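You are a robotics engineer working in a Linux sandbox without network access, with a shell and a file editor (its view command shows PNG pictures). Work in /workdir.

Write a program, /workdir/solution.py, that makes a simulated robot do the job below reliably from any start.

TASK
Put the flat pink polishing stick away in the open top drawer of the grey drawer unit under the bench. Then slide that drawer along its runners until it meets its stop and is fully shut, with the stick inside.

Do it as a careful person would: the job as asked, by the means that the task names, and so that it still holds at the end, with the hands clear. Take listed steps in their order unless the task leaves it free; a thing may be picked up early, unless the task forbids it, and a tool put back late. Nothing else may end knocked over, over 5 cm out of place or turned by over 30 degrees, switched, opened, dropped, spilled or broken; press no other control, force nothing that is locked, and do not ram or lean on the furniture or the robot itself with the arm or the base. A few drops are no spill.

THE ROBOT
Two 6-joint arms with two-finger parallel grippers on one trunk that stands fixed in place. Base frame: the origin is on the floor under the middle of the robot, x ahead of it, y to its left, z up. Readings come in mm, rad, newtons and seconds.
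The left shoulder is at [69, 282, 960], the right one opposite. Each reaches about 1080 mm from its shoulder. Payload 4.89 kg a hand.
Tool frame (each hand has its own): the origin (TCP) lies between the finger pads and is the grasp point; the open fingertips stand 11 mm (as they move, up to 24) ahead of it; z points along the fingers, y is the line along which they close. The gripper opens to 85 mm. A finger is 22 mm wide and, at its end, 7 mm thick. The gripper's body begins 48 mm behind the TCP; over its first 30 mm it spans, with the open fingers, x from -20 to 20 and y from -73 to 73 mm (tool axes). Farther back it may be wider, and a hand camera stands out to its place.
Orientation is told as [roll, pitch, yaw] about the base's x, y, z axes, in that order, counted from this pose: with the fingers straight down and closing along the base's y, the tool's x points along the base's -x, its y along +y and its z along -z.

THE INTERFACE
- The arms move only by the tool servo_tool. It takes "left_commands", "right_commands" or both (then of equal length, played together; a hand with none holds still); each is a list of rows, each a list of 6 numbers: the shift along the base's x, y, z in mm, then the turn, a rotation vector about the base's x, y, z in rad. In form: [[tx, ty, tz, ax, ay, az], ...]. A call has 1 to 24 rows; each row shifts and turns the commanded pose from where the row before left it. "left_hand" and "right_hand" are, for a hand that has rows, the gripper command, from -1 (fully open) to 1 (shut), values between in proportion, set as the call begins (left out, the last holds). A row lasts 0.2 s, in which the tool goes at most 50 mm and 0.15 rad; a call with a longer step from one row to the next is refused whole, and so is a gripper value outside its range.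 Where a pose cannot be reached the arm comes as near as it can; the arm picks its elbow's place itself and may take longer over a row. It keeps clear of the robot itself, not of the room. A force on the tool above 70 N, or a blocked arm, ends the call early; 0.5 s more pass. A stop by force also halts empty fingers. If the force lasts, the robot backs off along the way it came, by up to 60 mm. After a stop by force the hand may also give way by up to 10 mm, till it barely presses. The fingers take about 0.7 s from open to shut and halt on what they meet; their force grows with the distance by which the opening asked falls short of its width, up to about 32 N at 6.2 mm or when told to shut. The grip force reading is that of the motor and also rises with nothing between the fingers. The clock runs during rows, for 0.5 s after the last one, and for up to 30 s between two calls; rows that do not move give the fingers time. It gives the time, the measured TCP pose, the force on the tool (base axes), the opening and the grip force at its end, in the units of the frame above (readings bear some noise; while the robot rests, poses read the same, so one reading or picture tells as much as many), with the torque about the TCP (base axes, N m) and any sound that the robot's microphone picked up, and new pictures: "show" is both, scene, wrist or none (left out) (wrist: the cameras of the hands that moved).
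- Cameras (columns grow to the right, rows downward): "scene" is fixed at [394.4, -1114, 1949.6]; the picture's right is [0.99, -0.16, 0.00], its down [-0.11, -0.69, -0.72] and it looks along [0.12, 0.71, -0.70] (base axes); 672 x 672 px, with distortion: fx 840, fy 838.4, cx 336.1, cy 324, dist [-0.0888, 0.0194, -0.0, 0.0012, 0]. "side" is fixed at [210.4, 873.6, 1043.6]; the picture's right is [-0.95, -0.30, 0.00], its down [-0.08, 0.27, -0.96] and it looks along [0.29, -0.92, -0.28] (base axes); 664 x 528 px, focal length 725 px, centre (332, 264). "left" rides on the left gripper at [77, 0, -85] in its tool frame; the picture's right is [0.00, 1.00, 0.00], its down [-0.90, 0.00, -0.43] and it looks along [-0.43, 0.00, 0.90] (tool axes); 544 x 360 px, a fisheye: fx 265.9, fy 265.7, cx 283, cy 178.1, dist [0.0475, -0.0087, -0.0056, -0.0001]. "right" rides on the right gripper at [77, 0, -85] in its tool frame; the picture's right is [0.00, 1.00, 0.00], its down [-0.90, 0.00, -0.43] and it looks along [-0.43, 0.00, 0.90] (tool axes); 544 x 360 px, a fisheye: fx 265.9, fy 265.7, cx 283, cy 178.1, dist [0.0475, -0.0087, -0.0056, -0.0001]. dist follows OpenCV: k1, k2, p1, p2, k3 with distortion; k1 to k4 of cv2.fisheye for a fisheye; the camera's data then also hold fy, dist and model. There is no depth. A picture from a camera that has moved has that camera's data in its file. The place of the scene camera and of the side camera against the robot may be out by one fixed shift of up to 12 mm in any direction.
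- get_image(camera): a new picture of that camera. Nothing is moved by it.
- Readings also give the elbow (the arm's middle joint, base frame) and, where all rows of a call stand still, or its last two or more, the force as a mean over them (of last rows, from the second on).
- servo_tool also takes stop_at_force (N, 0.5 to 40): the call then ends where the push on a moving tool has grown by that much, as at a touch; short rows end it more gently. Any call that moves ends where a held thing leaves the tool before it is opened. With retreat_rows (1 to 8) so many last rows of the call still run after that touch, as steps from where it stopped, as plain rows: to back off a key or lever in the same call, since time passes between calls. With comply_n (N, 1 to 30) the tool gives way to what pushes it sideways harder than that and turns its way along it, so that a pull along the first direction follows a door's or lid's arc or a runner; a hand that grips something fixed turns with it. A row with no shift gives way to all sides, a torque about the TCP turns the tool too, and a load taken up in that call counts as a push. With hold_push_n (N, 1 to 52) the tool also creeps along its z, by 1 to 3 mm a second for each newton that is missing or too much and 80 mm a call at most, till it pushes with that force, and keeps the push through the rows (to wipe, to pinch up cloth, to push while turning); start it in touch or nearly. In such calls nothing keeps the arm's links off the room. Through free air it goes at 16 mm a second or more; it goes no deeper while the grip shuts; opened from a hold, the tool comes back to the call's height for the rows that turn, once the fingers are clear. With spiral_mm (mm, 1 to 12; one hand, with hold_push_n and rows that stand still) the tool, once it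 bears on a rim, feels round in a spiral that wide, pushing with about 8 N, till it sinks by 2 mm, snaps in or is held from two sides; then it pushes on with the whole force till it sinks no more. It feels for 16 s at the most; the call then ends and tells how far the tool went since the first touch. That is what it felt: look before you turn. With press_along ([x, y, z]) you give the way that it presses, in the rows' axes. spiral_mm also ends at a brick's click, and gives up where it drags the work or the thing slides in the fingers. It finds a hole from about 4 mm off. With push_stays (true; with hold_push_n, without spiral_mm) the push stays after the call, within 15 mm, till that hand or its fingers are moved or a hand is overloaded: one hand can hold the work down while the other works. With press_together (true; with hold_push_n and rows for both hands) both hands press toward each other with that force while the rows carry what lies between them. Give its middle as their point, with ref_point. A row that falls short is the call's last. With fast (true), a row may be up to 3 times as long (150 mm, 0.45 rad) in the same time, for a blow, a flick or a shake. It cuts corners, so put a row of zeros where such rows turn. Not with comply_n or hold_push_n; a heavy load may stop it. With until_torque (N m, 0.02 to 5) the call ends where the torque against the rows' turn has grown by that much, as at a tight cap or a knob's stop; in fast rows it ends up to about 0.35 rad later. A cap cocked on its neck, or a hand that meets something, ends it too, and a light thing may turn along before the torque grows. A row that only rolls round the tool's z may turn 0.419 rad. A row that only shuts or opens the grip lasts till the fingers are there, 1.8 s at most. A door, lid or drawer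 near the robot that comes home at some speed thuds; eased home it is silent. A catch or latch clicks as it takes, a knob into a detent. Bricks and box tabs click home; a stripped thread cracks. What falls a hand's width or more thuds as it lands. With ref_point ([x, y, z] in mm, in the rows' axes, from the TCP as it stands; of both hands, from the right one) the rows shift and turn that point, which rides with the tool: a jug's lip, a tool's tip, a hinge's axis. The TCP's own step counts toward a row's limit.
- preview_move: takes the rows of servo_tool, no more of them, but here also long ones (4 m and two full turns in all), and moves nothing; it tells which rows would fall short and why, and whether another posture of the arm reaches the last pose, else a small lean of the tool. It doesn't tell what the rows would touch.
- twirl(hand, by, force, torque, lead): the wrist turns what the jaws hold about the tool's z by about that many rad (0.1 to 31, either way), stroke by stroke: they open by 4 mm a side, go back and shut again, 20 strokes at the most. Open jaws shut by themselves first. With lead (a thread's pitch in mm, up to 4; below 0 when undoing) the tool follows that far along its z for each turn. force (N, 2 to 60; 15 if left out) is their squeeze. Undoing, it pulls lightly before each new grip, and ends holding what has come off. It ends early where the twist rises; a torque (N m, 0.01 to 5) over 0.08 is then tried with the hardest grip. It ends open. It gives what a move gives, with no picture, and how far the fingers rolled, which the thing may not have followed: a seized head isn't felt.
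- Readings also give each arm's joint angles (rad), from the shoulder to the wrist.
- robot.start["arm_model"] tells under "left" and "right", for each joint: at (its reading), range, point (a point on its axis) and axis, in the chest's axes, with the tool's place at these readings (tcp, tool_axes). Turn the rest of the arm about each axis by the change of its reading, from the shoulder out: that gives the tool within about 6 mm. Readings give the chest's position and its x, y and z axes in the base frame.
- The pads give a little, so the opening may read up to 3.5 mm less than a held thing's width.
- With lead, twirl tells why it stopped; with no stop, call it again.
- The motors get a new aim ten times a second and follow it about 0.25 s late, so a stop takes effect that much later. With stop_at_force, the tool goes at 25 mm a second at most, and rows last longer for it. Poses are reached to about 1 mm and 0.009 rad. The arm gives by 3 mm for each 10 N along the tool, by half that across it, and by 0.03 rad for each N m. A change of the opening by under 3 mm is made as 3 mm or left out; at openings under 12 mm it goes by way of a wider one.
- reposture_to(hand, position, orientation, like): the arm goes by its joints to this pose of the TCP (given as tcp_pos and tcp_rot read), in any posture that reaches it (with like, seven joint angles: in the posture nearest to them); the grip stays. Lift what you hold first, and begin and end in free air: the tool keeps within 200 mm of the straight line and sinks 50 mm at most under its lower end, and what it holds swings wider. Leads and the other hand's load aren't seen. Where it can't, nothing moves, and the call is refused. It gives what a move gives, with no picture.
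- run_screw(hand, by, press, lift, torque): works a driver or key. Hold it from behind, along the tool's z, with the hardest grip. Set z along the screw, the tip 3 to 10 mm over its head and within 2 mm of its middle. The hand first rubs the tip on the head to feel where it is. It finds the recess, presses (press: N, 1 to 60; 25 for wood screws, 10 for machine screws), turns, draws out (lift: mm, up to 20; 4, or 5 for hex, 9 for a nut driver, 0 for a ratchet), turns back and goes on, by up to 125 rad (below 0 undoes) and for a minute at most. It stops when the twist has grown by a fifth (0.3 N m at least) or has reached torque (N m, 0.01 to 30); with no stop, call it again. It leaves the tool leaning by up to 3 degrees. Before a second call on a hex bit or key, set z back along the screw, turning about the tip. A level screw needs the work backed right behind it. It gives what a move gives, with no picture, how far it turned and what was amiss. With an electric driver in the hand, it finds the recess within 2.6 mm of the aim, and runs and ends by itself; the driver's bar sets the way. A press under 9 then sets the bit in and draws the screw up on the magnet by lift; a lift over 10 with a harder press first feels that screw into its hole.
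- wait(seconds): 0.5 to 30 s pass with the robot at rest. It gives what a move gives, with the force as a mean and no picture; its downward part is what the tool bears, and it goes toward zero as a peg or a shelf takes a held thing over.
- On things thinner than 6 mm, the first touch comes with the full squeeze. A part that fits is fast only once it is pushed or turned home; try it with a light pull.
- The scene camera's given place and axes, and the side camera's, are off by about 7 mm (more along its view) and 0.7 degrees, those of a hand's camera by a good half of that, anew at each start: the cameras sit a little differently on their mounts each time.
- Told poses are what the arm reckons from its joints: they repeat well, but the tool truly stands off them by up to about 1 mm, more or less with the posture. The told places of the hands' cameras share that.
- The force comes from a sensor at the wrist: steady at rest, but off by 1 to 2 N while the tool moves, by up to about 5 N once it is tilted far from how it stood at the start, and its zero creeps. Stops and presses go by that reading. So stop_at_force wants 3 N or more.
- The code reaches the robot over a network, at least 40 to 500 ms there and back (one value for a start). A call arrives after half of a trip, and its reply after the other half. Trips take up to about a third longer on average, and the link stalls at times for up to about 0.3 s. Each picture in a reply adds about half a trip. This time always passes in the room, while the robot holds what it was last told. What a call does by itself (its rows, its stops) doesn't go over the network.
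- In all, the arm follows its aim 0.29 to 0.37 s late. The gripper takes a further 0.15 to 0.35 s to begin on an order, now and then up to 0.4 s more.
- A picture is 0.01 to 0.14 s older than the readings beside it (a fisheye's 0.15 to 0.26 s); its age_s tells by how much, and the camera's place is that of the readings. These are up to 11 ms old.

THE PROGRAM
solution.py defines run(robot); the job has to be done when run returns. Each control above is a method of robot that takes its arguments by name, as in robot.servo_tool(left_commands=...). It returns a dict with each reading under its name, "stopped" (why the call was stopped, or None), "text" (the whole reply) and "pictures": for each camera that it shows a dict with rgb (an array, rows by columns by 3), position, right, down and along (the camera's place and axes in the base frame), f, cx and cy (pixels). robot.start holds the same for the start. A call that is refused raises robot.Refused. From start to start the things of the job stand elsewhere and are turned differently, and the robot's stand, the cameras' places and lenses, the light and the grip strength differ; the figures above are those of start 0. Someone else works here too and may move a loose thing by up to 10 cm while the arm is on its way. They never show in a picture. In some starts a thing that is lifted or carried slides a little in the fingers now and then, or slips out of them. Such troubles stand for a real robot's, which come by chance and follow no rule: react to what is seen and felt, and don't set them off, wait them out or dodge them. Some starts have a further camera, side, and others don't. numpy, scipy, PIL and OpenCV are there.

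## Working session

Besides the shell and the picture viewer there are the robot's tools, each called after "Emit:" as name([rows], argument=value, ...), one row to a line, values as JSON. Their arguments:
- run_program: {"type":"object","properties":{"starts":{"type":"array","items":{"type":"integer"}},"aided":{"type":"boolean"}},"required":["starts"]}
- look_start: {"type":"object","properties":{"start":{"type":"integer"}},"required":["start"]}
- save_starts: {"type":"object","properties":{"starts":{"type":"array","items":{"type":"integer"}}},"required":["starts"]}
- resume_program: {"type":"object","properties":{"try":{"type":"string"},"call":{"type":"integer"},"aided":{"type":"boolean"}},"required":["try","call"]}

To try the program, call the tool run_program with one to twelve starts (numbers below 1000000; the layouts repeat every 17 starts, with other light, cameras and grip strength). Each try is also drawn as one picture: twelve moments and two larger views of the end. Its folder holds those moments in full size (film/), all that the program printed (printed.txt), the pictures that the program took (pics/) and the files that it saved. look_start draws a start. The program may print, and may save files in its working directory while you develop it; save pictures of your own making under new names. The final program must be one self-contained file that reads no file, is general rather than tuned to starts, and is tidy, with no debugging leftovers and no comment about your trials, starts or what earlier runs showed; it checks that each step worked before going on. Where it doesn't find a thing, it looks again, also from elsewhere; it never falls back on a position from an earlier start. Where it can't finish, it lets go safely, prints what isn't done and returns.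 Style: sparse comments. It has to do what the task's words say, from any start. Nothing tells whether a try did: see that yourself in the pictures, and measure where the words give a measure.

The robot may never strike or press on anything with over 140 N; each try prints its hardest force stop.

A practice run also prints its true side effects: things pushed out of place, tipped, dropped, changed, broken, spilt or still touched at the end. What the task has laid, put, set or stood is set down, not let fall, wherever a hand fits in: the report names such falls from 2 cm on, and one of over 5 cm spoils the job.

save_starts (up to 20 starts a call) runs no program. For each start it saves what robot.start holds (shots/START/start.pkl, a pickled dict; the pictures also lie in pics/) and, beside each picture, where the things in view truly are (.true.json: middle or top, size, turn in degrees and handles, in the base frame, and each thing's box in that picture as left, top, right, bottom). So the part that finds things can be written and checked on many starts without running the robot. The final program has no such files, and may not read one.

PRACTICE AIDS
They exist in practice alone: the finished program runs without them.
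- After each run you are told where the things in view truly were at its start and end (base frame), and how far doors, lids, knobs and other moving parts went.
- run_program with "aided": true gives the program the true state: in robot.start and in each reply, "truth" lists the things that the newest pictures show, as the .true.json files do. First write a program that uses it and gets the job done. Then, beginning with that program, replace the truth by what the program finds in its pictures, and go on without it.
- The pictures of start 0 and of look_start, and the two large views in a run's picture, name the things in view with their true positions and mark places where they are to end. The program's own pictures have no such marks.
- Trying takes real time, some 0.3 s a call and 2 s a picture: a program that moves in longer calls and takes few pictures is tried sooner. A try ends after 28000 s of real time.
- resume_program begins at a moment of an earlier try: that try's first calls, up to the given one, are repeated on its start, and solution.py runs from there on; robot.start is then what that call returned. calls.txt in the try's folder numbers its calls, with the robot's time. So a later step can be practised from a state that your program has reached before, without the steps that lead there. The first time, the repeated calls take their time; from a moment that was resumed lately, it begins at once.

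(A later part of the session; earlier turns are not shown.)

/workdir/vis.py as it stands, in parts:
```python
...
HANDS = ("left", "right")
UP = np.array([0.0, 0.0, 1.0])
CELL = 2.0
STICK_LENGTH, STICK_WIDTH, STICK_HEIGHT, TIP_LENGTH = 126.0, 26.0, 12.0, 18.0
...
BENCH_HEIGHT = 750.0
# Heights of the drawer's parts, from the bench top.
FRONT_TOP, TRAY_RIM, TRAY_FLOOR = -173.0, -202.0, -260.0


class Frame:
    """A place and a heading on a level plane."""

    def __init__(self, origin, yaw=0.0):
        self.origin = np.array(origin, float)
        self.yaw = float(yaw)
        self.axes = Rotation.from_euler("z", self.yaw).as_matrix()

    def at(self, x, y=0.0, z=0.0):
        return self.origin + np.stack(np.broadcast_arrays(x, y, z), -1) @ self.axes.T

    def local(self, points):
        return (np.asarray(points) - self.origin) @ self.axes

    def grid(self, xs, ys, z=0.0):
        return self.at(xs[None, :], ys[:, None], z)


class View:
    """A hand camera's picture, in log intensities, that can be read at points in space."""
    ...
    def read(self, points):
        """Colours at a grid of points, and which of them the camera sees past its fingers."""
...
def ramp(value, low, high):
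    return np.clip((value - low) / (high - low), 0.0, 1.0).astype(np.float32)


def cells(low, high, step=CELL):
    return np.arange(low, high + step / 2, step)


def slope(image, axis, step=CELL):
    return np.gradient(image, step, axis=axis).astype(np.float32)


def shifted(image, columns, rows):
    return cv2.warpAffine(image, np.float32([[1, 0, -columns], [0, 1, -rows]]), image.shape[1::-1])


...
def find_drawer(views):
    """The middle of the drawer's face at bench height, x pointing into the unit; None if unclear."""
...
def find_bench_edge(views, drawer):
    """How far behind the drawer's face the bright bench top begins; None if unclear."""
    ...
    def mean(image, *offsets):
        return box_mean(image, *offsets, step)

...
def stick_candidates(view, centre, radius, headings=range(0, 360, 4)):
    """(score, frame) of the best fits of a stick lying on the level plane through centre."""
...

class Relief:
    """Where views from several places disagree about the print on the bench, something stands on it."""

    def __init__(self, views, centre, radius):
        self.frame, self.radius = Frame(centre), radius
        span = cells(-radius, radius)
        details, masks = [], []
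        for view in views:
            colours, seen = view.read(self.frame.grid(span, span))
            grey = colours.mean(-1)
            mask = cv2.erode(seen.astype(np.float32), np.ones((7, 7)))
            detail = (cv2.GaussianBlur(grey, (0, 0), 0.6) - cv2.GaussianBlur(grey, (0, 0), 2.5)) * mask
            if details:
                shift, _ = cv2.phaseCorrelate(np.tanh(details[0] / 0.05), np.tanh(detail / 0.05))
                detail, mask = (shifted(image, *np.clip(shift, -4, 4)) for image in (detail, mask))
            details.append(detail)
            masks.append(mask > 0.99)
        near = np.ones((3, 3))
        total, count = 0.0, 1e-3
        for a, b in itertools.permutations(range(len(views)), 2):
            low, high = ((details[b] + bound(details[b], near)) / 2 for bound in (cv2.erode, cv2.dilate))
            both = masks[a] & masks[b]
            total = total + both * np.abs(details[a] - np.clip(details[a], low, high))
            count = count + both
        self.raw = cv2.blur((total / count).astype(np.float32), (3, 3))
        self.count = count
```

View /workdir/pics/t.png

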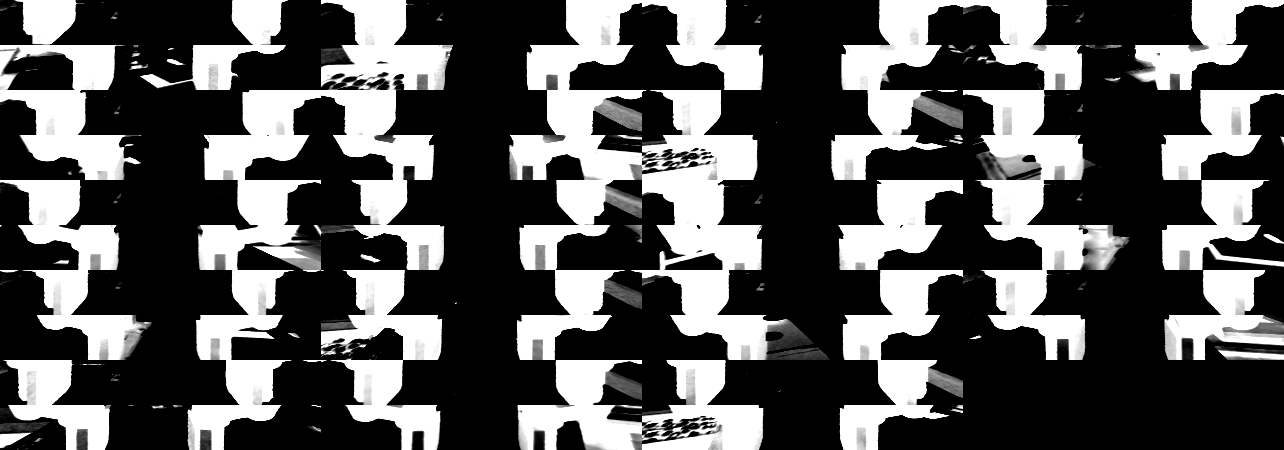

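```bash
cd /workdir && python - <<'EOF'
s=open('vis.py').read()
s=s[:s.index('class Relief:')]
s=s.replace('''FRONT_TOP, TRAY_RIM, TRAY_FLOOR = -173.0, -202.0, -260.0
''','''FRONT_TOP, TRAY_RIM, TRAY_FLOOR = -173.0, -202.0, -260.0
BENCH_OVERHANG = 47.0

SHOULDERS = {"left": np.array([60.0, 420.0, 960.0]), "right": np.array([60.0, -420.0, 960.0])}
WRIST_BEHIND_TCP, WRIST_REACH = 242.0, 900.0
TIP_AHEAD_OF_TCP, FINGER_WIDTH = 21.0, 22.0
CAMERA_MOUNT = np.array([77.0, 0.0, -85.0])
FULL_OPENING, GRASP_OPENING = 85.0, 42.0


class Unfinished(Exception):
    """The job cannot go on."""


class Retry(Exception):
    """This attempt at the stick failed; another may work."""
''')
s+='''def trim_stick(view, stick):
    """The stick's frame, centred finely between its long edges."""
    step = 0.5
    xs, ys = cells(6 - STICK_LENGTH / 2, STICK_LENGTH / 2 - TIP_LENGTH - 6), cells(-24, 24, step)
    gap = int(STICK_WIDTH / step)
    fits = []
    for turn in np.radians(np.arange(-6, 6.1, 0.5)):
        frame = Frame(stick.origin, stick.yaw + turn)
        colours, seen = view.read(frame.grid(xs, ys, STICK_HEIGHT))
        contrast = np.linalg.norm(cv2.blur(slope(colours, 0, step), (5, 3)), axis=-1)
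        edges = cv2.GaussianBlur((np.tanh(contrast / 0.08) * seen).mean(1, keepdims=True), (1, 0), 0, sigmaY=2)[:, 0]
        pairs = edges[:-gap] * edges[gap:]
        fits.append((pairs.max(), Frame(frame.at(0, ys[np.argmax(pairs)] + STICK_WIDTH / 2), frame.yaw)))
    return max(fits, key=lambda fit: fit[0])[1]


def sideways_mount_error(views):
    """How far to the picture's right the middle between the fingers appears."""
    step = 0.5
    ys, zs = cells(-80, 80, step), cells(-30, 14, 1.0)
    greys = []
    for view in views:
        right, down, along = view.axes
        tool_x, tool_z = -0.90 * down - 0.43 * along, 0.90 * along - 0.43 * down
        tcp = view.position - CAMERA_MOUNT @ [tool_x, right, tool_z]
        greys.append(view.read(tcp + ys[None, :, None] * right + zs[:, None, None] * tool_z)[0].mean(-1))
    brightest = np.max(greys, 0)
    fingers = ramp(np.percentile(brightest, 80) - brightest, 0.6, 1.0)

    def asymmetry(shift):
        centred = np.roll(fingers, -shift, 1)[:, 30:-30]
        return np.abs(centred - centred[:, ::-1]).mean()

    return step * min(range(-24, 25), key=asymmetry)


class Relief:
    """Where views from several places disagree about the print on the bench, something stands on it."""

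    RADIUS = 190.0

    def __init__(self, views, centre, bench):
        self.frame = Frame(centre)
        span = cells(-self.RADIUS, self.RADIUS)
        points = self.frame.grid(span, span)
        on_bench = bench.local(points)[..., 0] > 12
        details, masks = [], []
        for view in views:
            colours, seen = view.read(points)
            grey = colours.mean(-1)
            mask = cv2.erode(seen.astype(np.float32), np.ones((7, 7))) * on_bench
            detail = (cv2.GaussianBlur(grey, (0, 0), 0.6) - cv2.GaussianBlur(grey, (0, 0), 2.5)) * mask
            if details:
                shift, _ = cv2.phaseCorrelate(np.tanh(details[0] / 0.05), np.tanh(detail / 0.05))
                detail, mask = (shifted(image, *np.clip(shift, -4, 4)) for image in (detail, mask))
            details.append(detail)
            masks.append(mask > 0.99)
        total, count = 0.0, 1e-3
        for a, b in itertools.permutations(range(len(views)), 2):
            low, high = ((details[b] + bound(details[b], np.ones((3, 3)))) / 2 for bound in (cv2.erode, cv2.dilate))
            excess = np.abs(details[a] - np.clip(details[a], low, high)) - 0.15 * np.abs(details[a])
            total = total + (masks[a] & masks[b]) * np.maximum(excess, 0)
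            count = count + (masks[a] & masks[b])
        self.map = ramp(cv2.blur((total / count).astype(np.float32), (3, 3)), 0.005, 0.02)

    def share(self, frame, x0, x1, y0, y1):
        """How much of this rectangle is taken by raised things."""
        index = ((self.frame.local(frame.grid(cells(x0, x1), cells(y0, y1))) + self.RADIUS) / CELL).astype(np.float32)
        return float(cv2.remap(self.map, index[..., 0], index[..., 1], cv2.INTER_LINEAR).mean())


def wrapped(angle):
    return (angle + np.pi) % (2 * np.pi) - np.pi


def finger_direction(yaw, lean):
    return np.array([np.sin(lean) * np.cos(yaw), np.sin(lean) * np.sin(yaw), -np.cos(lean)])


def pose(tip, yaw=0.0, lean=0.0, back=0.0):
    """TCP position and angles with the fingertips at tip, or drawn back from it along the fingers."""
    return np.r_[tip - (TIP_AHEAD_OF_TCP + back) * finger_direction(yaw, lean), 0.0, -lean, yaw]


def raised(start, height):
    return start + np.r_[height * UP, 0.0, 0.0, 0.0]


def rows_along(path):
    path = np.asarray(path)
    turns = Rotation.from_euler("xyz", path[:, 3:])
    return np.hstack([np.diff(path[:, :3], axis=0), (turns[1:] * turns[:-1].inv()).as_rotvec()]).tolist()


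class Arms:
    """The robot's two arms, moved by poses."""

    def __init__(self, robot):
        self.robot = robot
        self.state = robot.start
        self.mount_error = {}

    def pose(self, hand):
        return np.r_[self.state[f"{hand}_tcp_pos"], self.state[f"{hand}_tcp_rot"]]

    def tip(self, hand):
        now = self.pose(hand)
        return now[:3] + TIP_AHEAD_OF_TCP * finger_direction(now[5], -now[4])

    def opening(self, hand):
        return self.state[f"{hand}_width"]

    def reaches(self, hand, *poses):
        reply = self.robot.preview_move(**{f"{hand}_commands": rows_along([self.pose(hand), *poses])})
        return "every row is in reach" in reply["text"]

    def move(self, goals, step=35.0, touch=None):
        """Move the hands straight to their goals. Returns why they stopped early, or None."""
        starts = {hand: self.pose(hand) for hand in goals}
        ways = [goals[hand] - starts[hand] for hand in goals]
        count = int(max(max(np.linalg.norm(way[:3]) / step, np.abs(way[3:]).sum() / 0.12) for way in ways)) + 1
        rows = {hand: rows_along(np.linspace(starts[hand], goals[hand], count + 1)) for hand in goals}
        guard = {"stop_at_force": touch} if touch else {}
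        for first in range(0, count, 24):
            commands = {f"{hand}_commands": rows[hand][first:first + 24] for hand in goals}
            self.state = self.robot.servo_tool(**commands, **guard)
            DEBUG(self, goals, touch)
            if self.state["stopped"]:
                return self.state["stopped"]
        if any(np.linalg.norm(self.pose(hand)[:3] - goals[hand][:3]) > 12 for hand in goals):
            return "out of reach"
        return None

    def grip(self, hand, opening):
        command = {f"{hand}_commands": [[0.0] * 6], f"{hand}_hand": 1.0 - 2.0 * opening / FULL_OPENING}
        self.state = self.robot.servo_tool(**command)
        DEBUG(self, [hand], "grip")

    def look(self, *hands):
        """A view from each of these hands, taken once they have come to rest."""
        self.state = self.robot.servo_tool(**{f"{hand}_commands": [[0.0] * 6] * 2 for hand in hands}, show="wrist")
        views = [View(self.state["pictures"][hand], self.opening(hand)) for hand in hands]
        for hand, view in zip(hands, views):
            view.position -= self.mount_error.get(hand, 0.0) * view.axes[0]
        return views


def DEBUG(arms, hands, note):
    s = arms.state
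    for h in hands:
        print(f"  t{s['t']:.1f} {h} tip {arms.tip(h).round(1)} rot {np.degrees(arms.pose(h)[3:]).round()} F {s[h + '_wrist_force']} w {s[h + '_width']} {note} {s['stopped']} {s.get('sound', '')}")


class Grasp:
    """One way to take the stick: the hand, its heading and lean, and the place along the stick."""

    def __init__(self, hand, turn, lean, offset):
        self.hand, self.turn, self.lean, self.offset = hand, turn, lean, offset

    def frame(self, stick):
        return Frame(stick.at(self.offset), wrapped(stick.yaw + self.turn))

    def pose(self, stick, back=0.0):
        frame = self.frame(stick)
        return pose(frame.at(0, 0, FINGER_WIDTH / 2 * np.sin(self.lean)), frame.yaw, self.lean, back)

    def hover(self, stick):
        return pose(stick.at(self.offset / 3), self.frame(stick).yaw, self.lean, 95.0)

    def camera_behind(self):
        return 121.0 * np.sin(self.lean) + 80.0 * np.cos(self.lean)

    def cost(self, stick, relief):
        frame = self.frame(stick)
        wrist = self.pose(stick, WRIST_BEHIND_TCP)[:3]
        stretch = np.linalg.norm(wrist - SHOULDERS[self.hand])
        if abs(frame.yaw) > np.radians(125) or stretch > WRIST_REACH:
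            return np.inf
        behind = self.camera_behind()
        fingers = max(relief.share(frame, -22, 16, *side) for side in ((22, 36), (-36, -22)))
        knuckles = max(relief.share(frame, -50, 10, *side) for side in ((36, 60), (-60, -36)))
        camera = relief.share(frame, -behind - 22, -behind + 22, -22, 22)
        return (8 * fingers + 1.5 * knuckles + 5 * camera * self.lean + (self.offset / 40) ** 2 + 1.5 * self.lean
                + 0.2 * abs(frame.yaw) + ramp(stretch, 820, WRIST_REACH) + stretch / 500)


class Job:
    def __init__(self, robot):
        self.arms = Arms(robot)
        self.drawer = self.bench = None
        self.failed_grasps = []
        self.left_to_do = ["put the stick in the drawer", "shut the drawer"]

    def do(self):
        self.locate_drawer()
        self.put_stick_away()
        self.left_to_do.pop(0)
        self.shut_drawer()
        self.left_to_do.pop(0)

    def go(self, goals, step=35.0, touch=None):
        stopped = self.arms.move(goals, step, touch)
        if stopped:
            raise Retry(f"a move ended early ({stopped})")

    def holding(self, hand):
        return abs(self.arms.opening(hand) - STICK_WIDTH) < 5

    def park(self, *hands):
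        self.go({hand: np.array([520.0, SHOULDERS[hand][1] * 1.12, 1020.0, 0.0, 0.0, 0.0]) for hand in hands})

    def locate_drawer(self):
        for x, y, z in ((590, 90, 1000), (650, 90, 1060), (520, 90, 1060), (590, 250, 1060), (590, -100, 1060)):
            self.arms.move({"left": pose(np.array([x, y + 150.0, z])), "right": pose(np.array([x, y - 150.0, z]))})
            views = self.arms.look(*HANDS)
            self.drawer = find_drawer(views)
            edge = self.drawer and find_bench_edge(views, self.drawer)
            if edge:
                self.bench = Frame(self.drawer.at(edge), self.drawer.yaw)
                print("drawer", self.drawer.origin, self.drawer.yaw, edge)
                return
        raise Unfinished("the open drawer was not found")

    def survey(self, shift, height):
        """The stick on the bench and the relief around it, from three views with each hand; or None."""
        views = {hand: [] for hand in HANDS}
        lanes = {"left": 90.0 + shift, "right": -190.0 + shift}
        for x, y in ((55, -60), (115, 0), (55, 60)):
            self.go({hand: pose(self.bench.at(x, lanes[hand] + y, height), self.bench.yaw, 0.2) for hand in HANDS})
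            for hand, view in zip(HANDS, self.arms.look(*HANDS)):
                views[hand].append(view)
        best, best_score = None, 0.3
        for hand in HANDS:
            if hand not in self.arms.mount_error:
                self.arms.mount_error[hand] = sideways_mount_error(views[hand])
                for view in views[hand]:
                    view.position -= self.arms.mount_error[hand] * view.axes[0]
            for view in views[hand]:
                for score, stick in stick_candidates(view, self.bench.at(120, lanes[hand]), 240)[:3]:
                    relief = Relief(views[hand], stick.origin, self.bench)
                    standing = relief.share(stick, -50, 30, -16, 16)
                    print(hand, round(score, 2), round(standing, 2), stick.origin.round(), round(np.degrees(stick.yaw)))
                    score *= ramp(standing, 0.0, 0.25)
                    if score > best_score:
                        best, best_score = (stick, relief), score
        return best

    def locate_stick(self):
        for hand in HANDS:
            self.arms.grip(hand, FULL_OPENING)
        for shift, height in ((0, 190), (-150, 190), (150, 190), (0, 270)):
            found = self.survey(shift, height)
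            if found:
                return found
        raise Unfinished("the stick was not found")

    def choose_grasp(self, stick, relief):
        grasps = [Grasp(*choice) for choice in itertools.product(
            HANDS, (0.0, np.pi), np.radians([12, 18, 24, 30, 36]), cells(-40, 30, 10))]

        def cost(grasp):
            place = grasp.pose(stick)[:3]
            return grasp.cost(stick, relief) + sum(np.linalg.norm(place - failed) < 15 for failed in self.failed_grasps)

        for grasp in sorted(grasps, key=cost)[:60]:
            hover = grasp.hover(stick)
            if cost(grasp) < np.inf and self.arms.reaches(grasp.hand, raised(hover, 60), hover, grasp.pose(stick, -4)):
                print("grasp", vars(grasp), cost(grasp))
                return grasp
        raise Unfinished("the stick lies out of reach")

    def line_up(self, grasp, stick):
        """Hover over the stick until a close look agrees with where it is thought to be."""
        hand = grasp.hand
        surveyed = stick
        self.go({hand: raised(grasp.hover(stick), 60)})
        self.arms.grip(hand, GRASP_OPENING)
        for _ in range(4):
            self.go({hand: grasp.hover(stick)}, 5, touch=6)
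            view, = self.arms.look(hand)
            headings = np.degrees(stick.yaw) + np.arange(-12, 13, 3)
            fits = stick_candidates(view, surveyed.origin, 30, headings)
            if not fits or fits[0][0] < 0.25:
                raise Retry("the stick is no longer where it was seen")
            last, stick = stick, trim_stick(view, fits[0][1])
            print("hover", fits[0][0], stick.origin.round(1), np.degrees(stick.yaw))
            if abs(last.local(stick.origin)[1]) < 2.5 and abs(wrapped(stick.yaw - last.yaw)) < 0.05:
                break
        return stick

    def pick(self, grasp, stick):
        hand = grasp.hand
        self.failed_grasps.append(grasp.pose(stick)[:3])
        self.go({hand: grasp.pose(stick, 45)}, 5, touch=5)
        self.go({hand: grasp.pose(stick, 14)}, 3, touch=4)
        self.arms.move({hand: grasp.pose(stick, -4)}, 1.5, touch=4)
        if self.arms.pose(hand)[2] > grasp.pose(stick)[2] + 6:
            raise Retry("a finger came down on something")
        self.arms.move({hand: raised(self.arms.pose(hand), 2.5)})
        self.arms.grip(hand, 0.0)
        if not self.holding(hand):
            raise Retry("the fingers missed the stick")
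        self.failed_grasps.pop()

    def carry(self, hand, goal, step=20.0, touch=None):
        self.go({hand: goal}, step, touch)
        if not self.holding(hand):
            raise Retry("the stick slipped out")

    def place(self, grasp):
        hand, drawer = grasp.hand, self.drawer

        def level(frame, x, z):
            return pose(frame.at(x, 0, z), drawer.yaw, grasp.lean)

        lifted = raised(self.arms.pose(hand), 85)
        self.carry(hand, lifted, 12)
        depth = self.bench.local(lifted[:3])[0]
        if depth > 110:
            self.carry(hand, lifted - np.r_[(depth - 100) * self.bench.axes[:, 0], 0, 0, 0])
        self.carry(hand, level(self.bench, 60, 88))
        self.carry(hand, level(self.bench, -130, 88))
        self.carry(hand, level(self.bench, -130, FRONT_TOP + 70))
        spot = 70 + grasp.camera_behind()
        self.carry(hand, level(drawer, 150, FRONT_TOP + 25), 5, touch=6)
        self.carry(hand, level(drawer, spot, TRAY_RIM), 5, touch=6)
        self.set_down(hand, BENCH_HEIGHT + TRAY_FLOOR)
        self.go({hand: level(drawer, 160, FRONT_TOP + 30)}, 15)
        view, = self.arms.look(hand)
        fits = stick_candidates(view, drawer.at(spot, 0, TRAY_FLOOR), 110)
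        print("in drawer", [(s, f.origin.round(), f.yaw) for s, f in fits])
        self.go({hand: level(self.bench, -130, FRONT_TOP + 70)})
        self.go({hand: level(self.bench, -130, 200)})

    def set_down(self, hand, surface):
        """Lower the stick until it rests on the surface at this height, and let go."""
        for height, step, force in ((18, 4, 4), (-8, 1.5, 4), (-8, 1.5, 12)):
            self.arms.move({hand: raised(self.arms.pose(hand), surface + height - self.arms.tip(hand)[2])}, step, force)
            if self.arms.tip(hand)[2] < surface + 10:
                break
        self.arms.grip(hand, GRASP_OPENING + 8)
        self.arms.move({hand: raised(self.arms.pose(hand), 30)}, 8)

    def put_stick_away(self):
        stick, relief = self.locate_stick()
        self.park(*HANDS)
        grasp = self.choose_grasp(stick, relief)
        stick = self.line_up(grasp, stick)
        self.pick(grasp, stick)
        self.place(grasp)

    def shut_drawer(self):
        hand, drawer = "right", self.drawer
        travel = drawer.local(self.bench.origin)[0] + BENCH_OVERHANG

        def pushing(x, z=TRAY_RIM):
            return pose(drawer.at(x - 11, 0, z), drawer.yaw, np.radians(10 + 30 * ramp(x, 0, travel - 120)))

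        self.park("left")
        self.arms.grip(hand, 0.0)
        self.go({hand: pushing(-35, 150)})
        self.go({hand: pushing(-35, FRONT_TOP + 30)})
        self.go({hand: pushing(-35)}, 5, touch=6)
        self.arms.move({hand: pushing(25)}, 2, touch=4)
        for x in np.arange(30, travel - 30, 30):
            self.arms.move({hand: pushing(x)}, 5, touch=35)
        for x in np.arange(travel - 30, travel + 40, 4):
            if self.arms.move({hand: pushing(x)}, 1, touch=15):
                break
        print(self.arms.state["text"])
        for force in (20, 30, 40):
            self.arms.move({hand: pushing(travel + 30)}, 1, touch=force)
        print(self.arms.state["text"])
        self.go({hand: pushing(travel - 110)}, 15)
        self.arms.look(hand)


def run(robot):
    job = Job(robot)
    try:
        job.do()
    except (Unfinished, Retry, robot.Refused) as reason:
        print(f"Not done: {', '.join(job.left_to_do)} ({reason}).")
'''
open('solution.py','w').write(s)
EOF
python -c "import solution"
```

```text
(no output)
```

Emit:
run_program(starts=[0,5])

```text
start 0: the program ran to its end; ended at 153 s after 68 calls; force stops 0; side effects: none; picture: runs/006_start0/film.png
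truly, at the start (base frame, mm): polishing stick middle [911.0, -82.0, 756.0], turned -149.0 degrees; top drawer unit drawer inside top [713.0, 90.0, 490.0], turned -90.0 degrees; top drawer unit drawer middle [653.0, 90.0, 503.0], slid to 300.0 (shut 0.0, open 455.0); sample box middle [835.0, 270.0, 784.0], turned -90.0 degrees; press ram middle [980.0, -200.0, 919.0], slid to -0.0 (shut 0.0, open 42.0); kitchen scale tare button middle [974.0, 205.0, 769.0], slid to -0.0 (shut 0.0, open 2.0)
truly, at the end (base frame, mm): polishing stick middle [961.0, 88.0, 496.0], turned 180.0 degrees; top drawer unit drawer middle [953.0, 90.0, 503.0], slid to -0.0 (shut 0.0, open 455.0); sample box middle [835.0, 270.0, 784.0], turned -90.0 degrees; middle drawer unit drawer middle [949.0, 90.0, 348.0], slid to 0.0 (shut 0.0, open 455.0); kitchen scale tare button middle [974.0, 205.0, 769.0], slid to -0.0 (shut 0.0, open 2.0); ink pad middle [1014.0, 30.0, 757.0], turned -90.0 degrees; toy peach middle [622.0, -354.0, 473.0], turned 116.0 degrees
truly, parts that move: top drawer unit drawer slides from 0 (shut) to 455 (open) mm: 300 at the start, 0 to 300 on the way, -0 at the end; press ram slides from 0 (shut) to 42 (open) mm: -0 at the start, -0 to -0 on the way, -0 at the end; kitchen scale tare button slides from 0 (shut) to 2 (open) mm: -0 at the start, -0 to -0 on the way, -0 at the end; press lever turns from 0 (shut) to 105 (open) degrees: -0 at the start, -0 to -0 on the way, -0 at the end; ink pad lid turns from 0 (shut) to 180 (open) degrees: 180 at the start, 180 to 180 on the way, 180 at the end; middle drawer unit drawer slides from 0 (shut) to 455 (open) mm: 0 at the start, 0 to 0 on the way, 0 at the end
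pper_force: 0.0
left_joint angles: [-0.4, -0.07, 0.0, 1.958, 1.89, 1.574, -0.4]
left_elbow: [35.3, 402.1, 1384.1]
right_tcp_pos: [726.8, 86.7, 564.7]
right_tcp_rot: [0.0, -0.693, -0.003]
right_wrist_force: [-1.3, 0.1, -0.2]
right_ft_torque: [-0.12, -0.03, -0.03]
right_width: 0.0
right_gripper_force: 25.7
right_joint angles: [0.593, 1.41, 0.0, 1.176, 3.189, 1.939, 0.482]
right_elbow: [404.0, -179.1, 1028.1]
right joints allow a turn about the tool's z of: [2.443, -3.491]
chest position: [0.0, 0.1, 960.1]
chest axes: [[1.0, 0.0, 0.0], [0.0, 1.0, 0.0], [0.0, 0.0, 1.0]]
stopped in row 7 (right hand): the force on the tool changed by as much as was asked; the commanded pose now lies on the row's line, as far along as the tool got
  t142.9 right tip [740.2  86.1 548.8] rot [  0. -40.  -0.] F [-0.5, 0.4, -0.4] w 0.0 20 stopped in row 9 (right hand): the force on the tool changed by as much as was asked; the commanded pose now lies on the row's line, as far along as the tool got 
  t146.0 right tip [740.1  86.4 548.2] rot [ -0. -40.  -0.] F [0.0, 0.5, -0.3] w 0.0 30 stopped in row 11 (right hand): the force on the tool changed by as much as was asked; the commanded pose now lies on the row's line, as far along as the tool got 
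  t149.8 right tip [740.1  85.9 547.9] rot [  0. -40.  -0.] F [-1.0, 0.0, -0.5] w 0.0 40 stopped in row 16 (right hand): the force on the tool changed by as much as was asked; the commanded pose now lies on the row's line, as far along as the tool got 
t: 149.8
left_tcp_pos: [520.2, 469.9, 1019.9]
left_tcp_rot: [0.004, -0.002, 0.0]
left_wrist_force: [0.3, 0.2, 0.2]
left_ft_torque: [-0.01, 0.03, 0.0]
left_width: 85.1
left_gripper_force: 0.1
left_joint angles: [-0.4, -0.07, 0.0, 1.958, 1.89, 1.574, -0.4]
left_elbow: [35.3, 402.1, 1384.1]
right_tcp_pos: [726.7, 85.9, 564.0]
right_tcp_rot: [0.002, -0.695, -0.003]
right_wrist_force: [-1.0, 0.0, -0.5]
right_ft_torque: [-0.13, 0.02, -0.05]
right_width: 0.0
right_gripper_force: 24.2
right_joint angles: [0.593, 1.412, 0.0, 1.178, 3.196, 1.937, 0.48]
right_elbow: [403.8, -180.0, 1026.9]
right joints allow a turn about the tool's z of: [2.443, -3.491]
chest position: [0.1, 0.1, 960.1]
chest axes: [[1.0, 0.0, 0.0], [0.0, 1.0, 0.0], [0.0, 0.0, 1.0]]
stopped in row 16 (right hand): the force on the tool changed by as much as was asked; the commanded pose now lies on the row's line, as far along as the tool got
  t152.1 right tip [627.2  86.4 548.5] rot [  0. -40.   0.] F [1.3, -0.3, 0.8] w 0.0 None None

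start 5: the program ran to its end; ended at 163 s after 70 calls; force stops 0; side effects: none; picture: runs/006_start5/film.png
truly, at the start (base frame, mm): polishing stick middle [788.0, 275.0, 756.0], turned 72.0 degrees; top drawer unit drawer inside top [763.0, 140.0, 490.0], turned -90.0 degrees; top drawer unit drawer middle [703.0, 140.0, 503.0], slid to 300.0 (shut 0.0, open 455.0); press ram middle [1030.0, -150.0, 919.0], slid to -0.0 (shut 0.0, open 42.0); leaf sprig middle [830.0, -487.0, 771.0], turned -100.0 degrees; creased face half middle [853.0, -491.0, 780.0], turned -100.0 degrees; unglued toy peach middle [853.0, -491.0, 763.0], turned -100.0 degrees; creased face half middle [917.0, -451.0, 780.0], turned 110.0 degrees
truly, at the end (base frame, mm): polishing stick middle [971.0, 130.0, 496.0], turned 0.0 degrees; top drawer unit drawer middle [1003.0, 140.0, 503.0], slid to -0.0 (shut 0.0, open 455.0); sample box middle [887.0, 322.0, 784.0], turned -90.0 degrees; middle drawer unit drawer middle [999.0, 140.0, 348.0], slid to 0.0 (shut 0.0, open 455.0); kitchen scale tare button middle [1024.0, 255.0, 769.0], slid to -0.0 (shut 0.0, open 2.0)
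truly, parts that move: top drawer unit drawer slides from 0 (shut) to 455 (open) mm: 300 at the start, 0 to 300 on the way, -0 at the end; press ram slides from 0 (shut) to 42 (open) mm: -0 at the start, -0 to -0 on the way, -0 at the end; kitchen scale tare button slides from 0 (shut) to 2 (open) mm: -0 at the start, -0 to -0 on the way, -0 at the end; press lever turns from 0 (shut) to 105 (open) degrees: -0 at the start, -0 to -0 on the way, -0 at the end; ink pad lid turns from 0 (shut) to 180 (open) degrees: 180 at the start, 180 to 180 on the way, 180 at the end; middle drawer unit drawer slides from 0 (shut) to 455 (open) mm: 0 at the start, 0 to 0 on the way, 0 at the end
0.0 15 None 
  t152.6 right tip [789.7 130.7 547.7] rot [ -0. -39.   0.] F [-16.3, -1.5, 1.6] w 0.0 15 None 
  t154.5 right tip [789.8 130.7 547.7] rot [ -0. -40.   0.] F [-2.0, 0.4, -1.3] w 0.0 15 stopped in row 6 (right hand): the force on the tool changed by as much as was asked; the commanded pose now lies on the row's line, as far along as the tool got 
t: 154.5
left_tcp_pos: [520.7, 469.9, 1019.6]
left_tcp_rot: [0.002, 0.0, -0.005]
left_wrist_force: [0.2, -0.7, -0.1]
left_ft_torque: [0.09, 0.01, 0.0]
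left_width: 50.8
left_gripper_force: 0.1
left_joint angles: [-0.4, -0.068, 0.0, 1.957, 1.888, 1.573, -0.405]
left_elbow: [36.1, 402.1, 1384.2]
right_tcp_pos: [776.3, 130.7, 563.8]
right_tcp_rot: [-0.005, -0.698, 0.002]
right_wrist_force: [-2.0, 0.4, -1.3]
right_ft_torque: [-0.12, -0.07, -0.08]
right_width: 0.0
right_gripper_force: 25.7
right_joint angles: [0.606, 1.525, 0.0, 0.864, 2.993, 1.948, 0.487]
right_elbow: [405.1, -172.0, 978.8]
right joints allow a turn about the tool's z of: [2.443, -3.491]
chest position: [0.1, 0.0, 960.0]
chest axes: [[1.0, 0.0, 0.0], [0.0, 1.0, 0.0], [0.0, 0.0, 1.0]]
stopped in row 6 (right hand): the force on the tool changed by as much as was asked; the commanded pose now lies on the row's line, as far along as the tool got
  t156.3 right tip [789.8 130.6 547.8] rot [ -0. -40.   0.] F [-16.0, -1.5, -0.6] w 0.0 20 None 
  t158.3 right tip [789.8 130.6 547.8] rot [ -0. -40.   0.] F [-27.5, -3.0, 1.7] w 0.0 30 None 
  t160.1 right tip [789.8 130.6 547.8] rot [ -0. -40.   0.] F [-42.7, -5.7, 4.1] w 0.0 40 None 
t: 160.1
left_tcp_pos: [519.9, 469.8, 1020.1]
left_tcp_rot: [0.002, 0.0, -0.005]
left_wrist_force: [0.3, -0.7, -0.2]
left_ft_torque: [0.09, 0.02, 0.01]
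left_width: 50.8
left_gripper_force: 0.1
left_joint angles: [-0.4, -0.068, 0.0, 1.957, 1.888, 1.573, -0.405]
left_elbow: [36.1, 402.1, 1384.2]
right_tcp_pos: [776.4, 130.6, 564.0]
right_tcp_rot: [-0.003, -0.693, 0.003]
right_wrist_force: [-42.7, -5.7, 4.1]
right_ft_torque: [-0.21, 0.18, -0.22]
right_width: 0.0
right_gripper_force: 25.8
right_joint angles: [0.604, 1.525, 0.0, 0.862, 2.986, 1.941, 0.485]
right_elbow: [406.1, -173.1, 979.1]
right joints allow a turn about the tool's z of: [2.443, -3.491]
chest position: [-0.6, -0.2, 960.1]
chest axes: [[1.0, 0.0, 0.0008], [0.0, 1.0, 0.0001], [-0.0008, -0.0001, 1.0]]
  t162.9 right tip [670.4 128.5 548.8] rot [  1. -41.  -1.] F [0.1, 1.2, -0.5] w 0.0 None None 
Not done: shut the drawer (a move ended early (out of reach)).
```

```bash
cd /workdir && ls runs | tail -4 && grep -E '^(  t[0-9]|drawer|left [0-9]|right [0-9]|grasp|hover|in drawer|Not)' runs/006_start0/printed.txt | sed 's/; the commanded.*//; s/(right hand): the force on the tool changed by as much as was asked/FORCE/' | cut -c1-150; echo; grep -E '^(  t[0-9]|drawer|left [0-9]|right [0-9]|grasp|hover|in drawer|Not)' runs/006_start5/printed.txt | sed 's/; the commanded.*//; s/(.* hand): the force on the tool changed by as much as was asked/FORCE/' | cut -c1-150 | tail -72
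```

```text
005_start11
005_start5
006_start0
006_start5
  t1.5 left tip [ 589.9  240.4 1000.3] rot [ 0. -0.  0.] F [1.1, 1.7, -0.6] w 85.1 None None 
  t1.5 right tip [589.9 -60.  999.2] rot [-0.  0. -0.] F [0.0, 0.0, -0.5] w 85.1 None None 
drawer [450.35  86.35 750.  ] 0.0 250.0
  t6.7 left tip [ 589.6  240.2 1000. ] rot [0. 0. 0.] F [1.0, 1.6, -0.4] w 85.1 grip None 
  t7.6 right tip [ 590.   -60.1 1000. ] rot [-0.  0. -0.] F [0.1, 0.0, 0.3] w 85.1 grip None 
  t10.6 left tip [755.  116.9 940.4] rot [  0. -11.   0.] F [0.6, -0.2, 0.6] w 85.1 None None 
  t10.6 right tip [ 754.8 -163.1  939.8] rot [ -0. -12.   0.] F [-0.2, 0.3, 0.1] w 85.1 None None 
  t15.1 left tip [815.1 177.  940.5] rot [ -0. -12.   0.] F [0.3, -0.2, 0.2] w 85.1 None None 
  t15.1 right tip [ 814.9 -105.1  940.2] rot [  0. -12.  -0.] F [0.0, -0.3, 0.1] w 85.1 None None 
  t18.7 left tip [755.1 236.7 939.9] rot [ -0. -11.  -0.] F [0.1, 0.4, 0.7] w 85.1 None None 
  t18.7 right tip [754.9 -43.4 940.4] rot [ -0. -12.   0.] F [0.0, -0.3, -0.2] w 85.1 None None 
left 0.27 0.04 [928.  70. 750.] 0
left 0.16 0.04 [746. 368. 750.] 180
left 0.24 0.01 [748. -26. 750.] 180
left 0.16 0.03 [748. 370. 750.] 180
right 0.46 0.52 [910. -85. 750.] 208
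right 0.22 0.05 [ 818. -202.  750.] 0
right 0.18 0.0 [ 740. -202.  750.] 180
right 0.83 0.54 [908. -86. 750.] 208
right 0.31 0.0 [928.  64. 750.] 0
right 0.29 0.49 [954. -56. 750.] 36
right 0.72 0.52 [912. -89. 750.] 208
right 0.2 0.06 [929. -32. 750.] 8
right 0.17 0.51 [951. -60. 750.] 40
  t30.5 left tip [ 520.   469.9 1000.1] rot [ 0. -0.  0.] F [0.4, -0.1, 0.0] w 85.1 None None 
  t30.5 right tip [ 520.3 -470.7  998.6] rot [ 0. -0. -0.] F [0.0, -0.1, -0.2] w 85.1 None None 
grasp {'hand': 'right', 'turn': 3.141592653589793, 'lean': np.float64(0.3141592653589793), 'offset': np.float64(10.0)} 3.875764336191563
  t34.5 right tip [ 880.  -101.3  900.7] rot [ -0. -18.  28.] F [0.1, -0.6, -0.6] w 85.1 None None 
  t36.0 right tip [ 879.5 -101.2  900.1] rot [ -0. -18.  28.] F [-0.3, 0.0, -0.4] w 42.4 grip None 
  t39.2 right tip [ 880.1 -101.6  840.1] rot [ -0. -18.  28.] F [0.6, 0.1, 0.0] w 42.4 6 None 
hover 0.8119240403175354 [908.  -85.4 750. ] 210.5
  t42.9 right tip [887.2 -97.2 796.4] rot [ -0. -18.  30.] F [0.1, 0.2, 0.5] w 42.4 5 None 
  t45.8 right tip [895.7 -92.8 767. ] rot [  0. -18.  31.] F [-0.1, 0.8, 0.4] w 42.4 4 None 
  t49.1 right tip [900.1 -90.9 754. ] rot [ -0. -18.  30.] F [-0.5, 0.0, 0.5] w 42.4 4 stopped in row 13 FORCE
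  t50.0 right tip [900.5 -90.9 756. ] rot [ -0. -18.  30.] F [0.0, -0.1, -0.1] w 42.4 None None 
  t51.3 right tip [900.5 -90.9 756.1] rot [ -0. -18.  30.] F [-0.3, 0.0, -0.3] w 24.8 grip None 
  t53.6 right tip [900.  -90.9 841.2] rot [ -0. -18.  30.] F [0.1, -0.2, -0.3] w 24.8 None None 
  t55.4 right tip [805.6 -91.7 840.6] rot [  0. -18.  30.] F [0.4, -0.1, -0.3] w 24.8 None None 
  t58.1 right tip [760.9  86.2 837.6] rot [  0. -18.   0.] F [-0.1, -0.2, 0.1] w 24.8 None None 
  t60.8 right tip [570.   86.1 838.5] rot [ -0. -18.   0.] F [0.3, -0.3, -0.1] w 24.8 None None 
  t63.5 right tip [570.3  86.5 646.5] rot [ -0. -18.   0.] F [0.0, 0.1, 0.3] w 24.3 None None 
  t66.5 right tip [599.5  86.9 602.3] rot [  0. -18.  -0.] F [0.0, -0.3, 0.8] w 24.3 6 None 
  t69.8 right tip [633.4  86.  547.4] rot [ -0. -18.   0.] F [-0.8, 0.1, 0.2] w 24.3 6 None 
  t72.5 right tip [633.5  86.1 508.7] rot [ -0. -18.   0.] F [-0.4, 0.3, 0.2] w 24.3 4 None 
  t73.8 right tip [633.5  86.4 507.7] rot [ -0. -18.   0.] F [0.0, -0.6, 0.4] w 24.3 4 stopped in row 4 FORCE
  t76.7 right tip [633.1  86.6 499.1] rot [  0. -18.   0.] F [0.8, 0.3, 1.3] w 24.3 12 stopped in row 12 FORCE
  t78.1 right tip [633.   86.6 499. ] rot [  0. -18.  -0.] F [0.3, 0.3, 0.3] w 50.4 grip None 
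  t79.6 right tip [633.3  86.5 528.4] rot [  0. -18.  -0.] F [-0.3, -0.1, -0.6] w 50.4 None None 
  t81.5 right tip [610.2  86.3 607. ] rot [ -0. -18.   0.] F [0.3, 0.6, -0.2] w 50.4 None None 
in drawer [(0.543174147605896, array([652.,  85., 490.]), 3.07177948351002)]
  t84.3 right tip [570.6  85.8 647.4] rot [ -0. -18.   0.] F [0.2, 0.2, -0.1] w 50.4 None None 
  t86.8 right tip [570.4  87.1 949.9] rot [ -0. -18.   0.] F [-0.3, -0.2, -0.2] w 50.4 None None 
  t87.8 left tip [520.1 469.9 998.9] rot [ 0. -0.  0.] F [0.4, 0.4, 1.0] w 85.1 None None 
  t89.7 right tip [570.4  87.1 949.5] rot [ -0. -18.   0.] F [-0.4, -0.2, -0.3] w 0.0 grip None 
  t91.4 right tip [404.4  86.4 900.4] rot [  0. -10.   0.] F [0.1, 0.0, 0.3] w 0.0 None None 
  t93.9 right tip [404.4  86.7 606.8] rot [  0. -10.   0.] F [-0.2, 0.1, 0.7] w 0.0 None None 
  t97.1 right tip [404.7  86.5 548.1] rot [  0. -10.   0.] F [0.1, 0.4, 0.9] w 0.0 6 None 
  t101.8 right tip [439.5  86.4 547.6] rot [  0. -12.  -0.] F [-0.3, 0.2, 0.4] w 0.0 4 stopped in row 21 FORCE
  t103.7 right tip [466.7  86.5 547.5] rot [ -0. -15.   0.] F [-4.0, 0.9, -1.4] w 0.0 35 None 
  t105.8 right tip [500.5  86.1 547.6] rot [  0. -20.   0.] F [-4.3, 0.9, -1.3] w 0.0 35 None 
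  t107.7 right tip [529.1  85.9 548.4] rot [ -0. -25.   0.] F [-4.3, 0.3, 0.0] w 0.0 35 None 
  t109.6 right tip [559.3  86.6 548.1] rot [ -0. -30.  -0.] F [-4.0, -1.9, -0.4] w 0.0 35 None 
  t111.6 right tip [588.9  87.  548.2] rot [ -0. -35.   0.] F [-3.2, 0.7, -0.4] w 0.0 35 None 
  t113.5 right tip [619.8  86.4 547.9] rot [  0. -40.  -0.] F [-4.0, 1.5, -0.6] w 0.0 35 None 
  t115.4 right tip [649.4  86.6 547.7] rot [ -0. -40.   0.] F [-4.2, 0.7, 0.3] w 0.0 35 None 
  t117.3 right tip [679.4  86.5 548.2] rot [  0. -40.  -0.] F [-3.3, 0.8, 0.1] w 0.0 35 None 
  t122.9 right tip [703.1  86.3 547.8] rot [  0. -40.  -0.] F [-4.3, -0.1, 0.4] w 0.0 15 None 
  t124.2 right tip [706.4  86.5 547.9] rot [  0. -40.  -0.] F [-3.8, -0.7, 0.5] w 0.0 15 None 
  t125.7 right tip [710.4  86.5 547.7] rot [  0. -40.   0.] F [-3.7, 1.6, -0.4] w 0.0 15 None 
  t127.2 right tip [714.2  86.5 548. ] rot [  0. -40.   0.] F [-3.9, 1.2, -1.6] w 0.0 15 None 
  t128.9 right tip [718.   86.4 548. ] rot [ -1. -40.   1.] F [-4.1, 1.4, -2.0] w 0.0 15 None 
  t130.7 right tip [724.4  85.7 548.5] rot [  0. -40.  -0.] F [-0.3, 0.1, 0.2] w 0.0 15 None 
  t132.0 right tip [726.3  87.  548.2] rot [  0. -40.   0.] F [0.9, 0.7, 0.3] w 0.0 15 None 
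  t133.7 right tip [730.1  86.  548.3] rot [  0. -40.  -0.] F [0.7, 0.3, -0.2] w 0.0 15 None 
  t135.4 right tip [734.5  86.5 547.3] rot [  0. -40.   0.] F [0.3, 0.9, -0.7] w 0.0 15 None 
  t137.0 right tip [738.6  86.8 548.2] rot [  0. -40.   0.] F [0.2, 0.2, 0.3] w 0.0 15 None 
  t138.5 right tip [740.2  86.6 548.5] rot [  0. -40.  -0.] F [-6.1, -0.2, 1.1] w 0.0 15 None 
  t140.5 right tip [740.2  86.7 548.5] rot [  0. -40.  -0.] F [-1.3, 0.1, -0.2] w 0.0 15 stopped in row 7 FORCE
  t142.9 right tip [740.2  86.1 548.8] rot [  0. -40.  -0.] F [-0.5, 0.4, -0.4] w 0.0 20 stopped in row 9 FORCE
  t146.0 right tip [740.1  86.4 548.2] rot [ -0. -40.  -0.] F [0.0, 0.5, -0.3] w 0.0 30 stopped in row 11 FORCE
  t149.8 right tip [740.1  85.9 547.9] rot [  0. -40.  -0.] F [-1.0, 0.0, -0.5] w 0.0 40 stopped in row 16 FORCE
  t152.1 right tip [627.2  86.4 548.5] rot [  0. -40.   0.] F [1.3, -0.3, 0.8] w 0.0 None None 

left 0.29 0.01 [967. 120. 750.] 0
left 0.69 0.48 [785. 270. 750.] 72
left 0.19 0.0 [795.  26. 750.] 180
left 0.33 0.51 [781. 272. 750.] 72
right 0.26 0.17 [ 860. -151.  750.] 356
right 0.15 0.07 [ 785. -150.  750.] 180
right 0.12 0.08 [ 783. -248.  750.] 180
right 0.29 0.23 [ 861. -148.  750.] 0
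right 0.23 0.1 [ 789. -246.  750.] 180
right 0.2 0.12 [ 799. -148.  750.] 180
  t32.0 left tip [520.1 471.2 998.8] rot [ 0. -0. -0.] F [0.3, -0.7, 0.0] w 85.3 None None 
  t32.0 right tip [ 520.1 -470.4  998.5] rot [0. 0. 0.] F [-0.2, 0.3, -0.1] w 85.3 None None 
grasp {'hand': 'left', 'turn': 0.0, 'lean': np.float64(0.20943951023931956), 'offset': np.float64(10.0)} 3.138052739238976
  t35.6 left tip [780.  254.4 902.7] rot [  0. -12.  72.] F [-0.4, -0.3, 0.4] w 85.3 None None 
  t37.2 left tip [779.9 254.6 902.9] rot [  0. -12.  72.] F [-0.5, 0.2, 0.6] w 42.4 grip None 
  t40.6 left tip [780.2 254.8 843.3] rot [  0. -12.  72.] F [-0.5, -0.8, 1.4] w 42.4 6 None 
hover 0.6193508505821228 [786.2 267.9 750. ] 69.5
  t44.7 left tip [786.2 268.5 796.5] rot [  0. -12.  69.] F [-0.9, -0.3, 0.5] w 42.4 5 None 
  t47.7 left tip [788.7 275.1 765. ] rot [ -0. -12.  70.] F [0.0, -0.2, 0.7] w 42.4 4 None 
  t50.7 left tip [790.3 277.5 753.5] rot [  0. -12.  69.] F [0.0, -0.5, 0.3] w 42.4 4 stopped in row 12 FORCE
  t51.7 left tip [789.5 277.3 755.7] rot [  0. -12.  69.] F [-0.2, -0.1, 0.2] w 42.4 None None 
  t53.9 left tip [789.5 277.3 755.7] rot [  0. -12.  69.] F [-0.2, 0.2, 0.5] w 24.8 grip None 
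  t56.3 left tip [788.9 277.3 840.4] rot [  0. -12.  69.] F [-0.3, 0.4, 0.3] w 24.8 None None 
  t59.3 left tip [789.6 130.2 838.8] rot [ -0. -12.   0.] F [-0.4, 0.5, -0.9] w 24.8 None None 
  t62.1 left tip [597.8 130.7 837.6] rot [  0. -12.   0.] F [0.3, 0.2, -0.4] w 24.8 None None 
  t64.8 left tip [599.  130.2 646. ] rot [  0. -12.   0.] F [-0.4, 0.0, 0.0] w 24.8 None None 
  t68.2 left tip [647.4 130.  602. ] rot [ -0. -12.  -0.] F [-0.6, 0.0, -0.4] w 24.8 6 None 
  t71.4 left tip [669.9 130.3 548.3] rot [ -0. -12.   0.] F [0.0, 0.3, -0.1] w 24.8 6 None 
  t74.4 left tip [669.8 130.1 507.3] rot [  0. -12.   0.] F [0.0, -0.3, -0.1] w 24.8 4 None 
  t77.2 left tip [670.2 130.  495.9] rot [  0. -12.   0.] F [-0.6, -0.1, 0.1] w 24.8 4 stopped in row 11 FORCE
  t78.8 left tip [670.2 130.  495.9] rot [  0. -12.   0.] F [-0.1, 0.2, -0.3] w 50.8 grip None 
  t80.4 left tip [669.8 130.3 525.5] rot [  0. -12.   0.] F [-0.4, -0.2, -1.0] w 50.8 None None 
  t82.4 left tip [656.1 130.6 607.1] rot [  0. -12.   0.] F [-0.3, 0.1, -0.5] w 50.8 None None 
in drawer [(0.6405782699584961, array([660., 128., 490.]), 0.0)]
  t85.4 left tip [598.5 130.4 647.5] rot [ -0. -12.   0.] F [0.3, -0.1, -0.9] w 50.8 None None 
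  t88.0 left tip [598.6 130.2 949.8] rot [ -0. -12.   0.] F [-0.2, 0.0, -1.0] w 50.8 None None 
  t91.0 left tip [520.4 470.3 998.4] rot [ 0.  0. -0.] F [-0.1, -0.4, -0.2] w 50.8 None None 
  t93.0 right tip [ 520.6 -469.8  998.5] rot [0. 0. 0.] F [-0.7, 0.0, -0.1] w 0.0 grip None 
  t97.5 right tip [449.8 129.8 899.7] rot [ -0. -10.  -0.] F [-1.3, 0.5, -0.3] w 0.0 None None 
  t100.1 right tip [451.4 130.3 607.3] rot [  0. -10.   0.] F [-0.5, -0.2, 0.2] w 0.0 None None 
  t103.3 right tip [449.6 130.  549. ] rot [  0. -10.  -0.] F [-0.8, 1.1, 0.2] w 0.0 6 None 
  t108.2 right tip [489.  130.  548.7] rot [  0. -13.   0.] F [-0.4, 0.2, -0.2] w 0.0 4 stopped in row 21 FORCE
  t110.2 right tip [513.6 130.7 548. ] rot [ -0. -16.   0.] F [-4.6, -0.5, 0.1] w 0.0 35 None 
  t112.4 right tip [544.6 130.6 546.9] rot [  0. -21.   0.] F [-4.7, 1.0, -0.9] w 0.0 35 None 
  t114.5 right tip [575.8 130.4 547.4] rot [  0. -27.  -0.] F [-4.3, 2.1, -2.5] w 0.0 35 None 
  t116.5 right tip [605.8 130.2 547.5] rot [  0. -33.   0.] F [-4.6, 1.6, -0.7] w 0.0 35 None 
  t118.6 right tip [635.5 130.3 548.2] rot [  0. -38.   0.] F [-4.6, 2.9, -2.4] w 0.0 35 None 
  t120.5 right tip [666.2 130.3 548.2] rot [ -0. -40.   0.] F [-4.5, 1.6, -1.0] w 0.0 35 None 
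  t122.5 right tip [695.9 130.5 548.2] rot [ -0. -40.   0.] F [-4.7, 1.6, -1.5] w 0.0 35 None 
  t124.5 right tip [725.1 130.5 548.1] rot [  0. -40.  -0.] F [-5.5, 0.7, -1.3] w 0.0 35 None 
  t127.3 right tip [734.3 130.4 548.1] rot [  0. -40.  -0.] F [-4.3, 1.1, -1.8] w 0.0 15 None 
  t129.1 right tip [738.2 130.4 548.2] rot [  0. -40.   0.] F [-5.2, 1.7, -1.9] w 0.0 15 None 
  t130.9 right tip [743.5 130.5 548.5] rot [  0. -40.   0.] F [-4.7, 0.4, -2.5] w 0.0 15 None 
  t132.5 right tip [746.2 130.4 548.5] rot [  0. -40.  -0.] F [-4.9, 0.4, -1.2] w 0.0 15 None 
  t134.3 right tip [751.  130.6 548.4] rot [  0. -40.  -0.] F [-5.2, 0.6, -0.1] w 0.0 15 None 
  t135.9 right tip [754.9 130.6 548.5] rot [  0. -40.  -0.] F [-4.4, 0.6, 0.0] w 0.0 15 None 
  t137.5 right tip [758.  130.6 548.3] rot [ -0. -40.   0.] F [-5.0, 0.5, 1.6] w 0.0 15 None 
  t139.2 right tip [763.3 130.6 548.1] rot [  0. -40.  -0.] F [-4.5, 1.1, 1.3] w 0.0 15 None 
  t140.8 right tip [765.6 130.  547.7] rot [  1. -40.  -0.] F [-4.1, 2.7, 0.4] w 0.0 15 None 
  t142.6 right tip [771.7 129.8 547.5] rot [  0. -40.   0.] F [-3.3, 1.9, 0.7] w 0.0 15 None 
  t144.2 right tip [775.2 129.4 547.1] rot [ -0. -40.   0.] F [-0.9, 0.5, -0.1] w 0.0 15 None 
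  t145.8 right tip [778.2 130.6 548.3] rot [ -0. -40.   0.] F [-1.2, 1.6, -0.9] w 0.0 15 None 
  t147.6 right tip [782.7 130.  548.4] rot [  0. -40.  -0.] F [-0.5, 1.3, -0.6] w 0.0 15 None 
  t149.2 right tip [787.2 130.7 548. ] rot [  0. -40.  -0.] F [-0.4, 1.7, -0.2] w 0.0 15 None 
  t150.8 right tip [789.7 130.7 547.5] rot [ -0. -40.   0.] F [-3.1, 1.1, -0.3] w 0.0 15 None 
  t152.6 right tip [789.7 130.7 547.7] rot [ -0. -39.   0.] F [-16.3, -1.5, 1.6] w 0.0 15 None 
  t154.5 right tip [789.8 130.7 547.7] rot [ -0. -40.   0.] F [-2.0, 0.4, -1.3] w 0.0 15 stopped in row 6 FORCE
  t156.3 right tip [789.8 130.6 547.8] rot [ -0. -40.   0.] F [-16.0, -1.5, -0.6] w 0.0 20 None 
  t158.3 right tip [789.8 130.6 547.8] rot [ -0. -40.   0.] F [-27.5, -3.0, 1.7] w 0.0 30 None 
  t160.1 right tip [789.8 130.6 547.8] rot [ -0. -40.   0.] F [-42.7, -5.7, 4.1] w 0.0 40 None 
  t162.9 right tip [670.4 128.5 548.8] rot [  1. -41.  -1.] F [0.1, 1.2, -0.5] w 0.0 None None 
Not done: shut the drawer (a move ended early (out of reach)).
```

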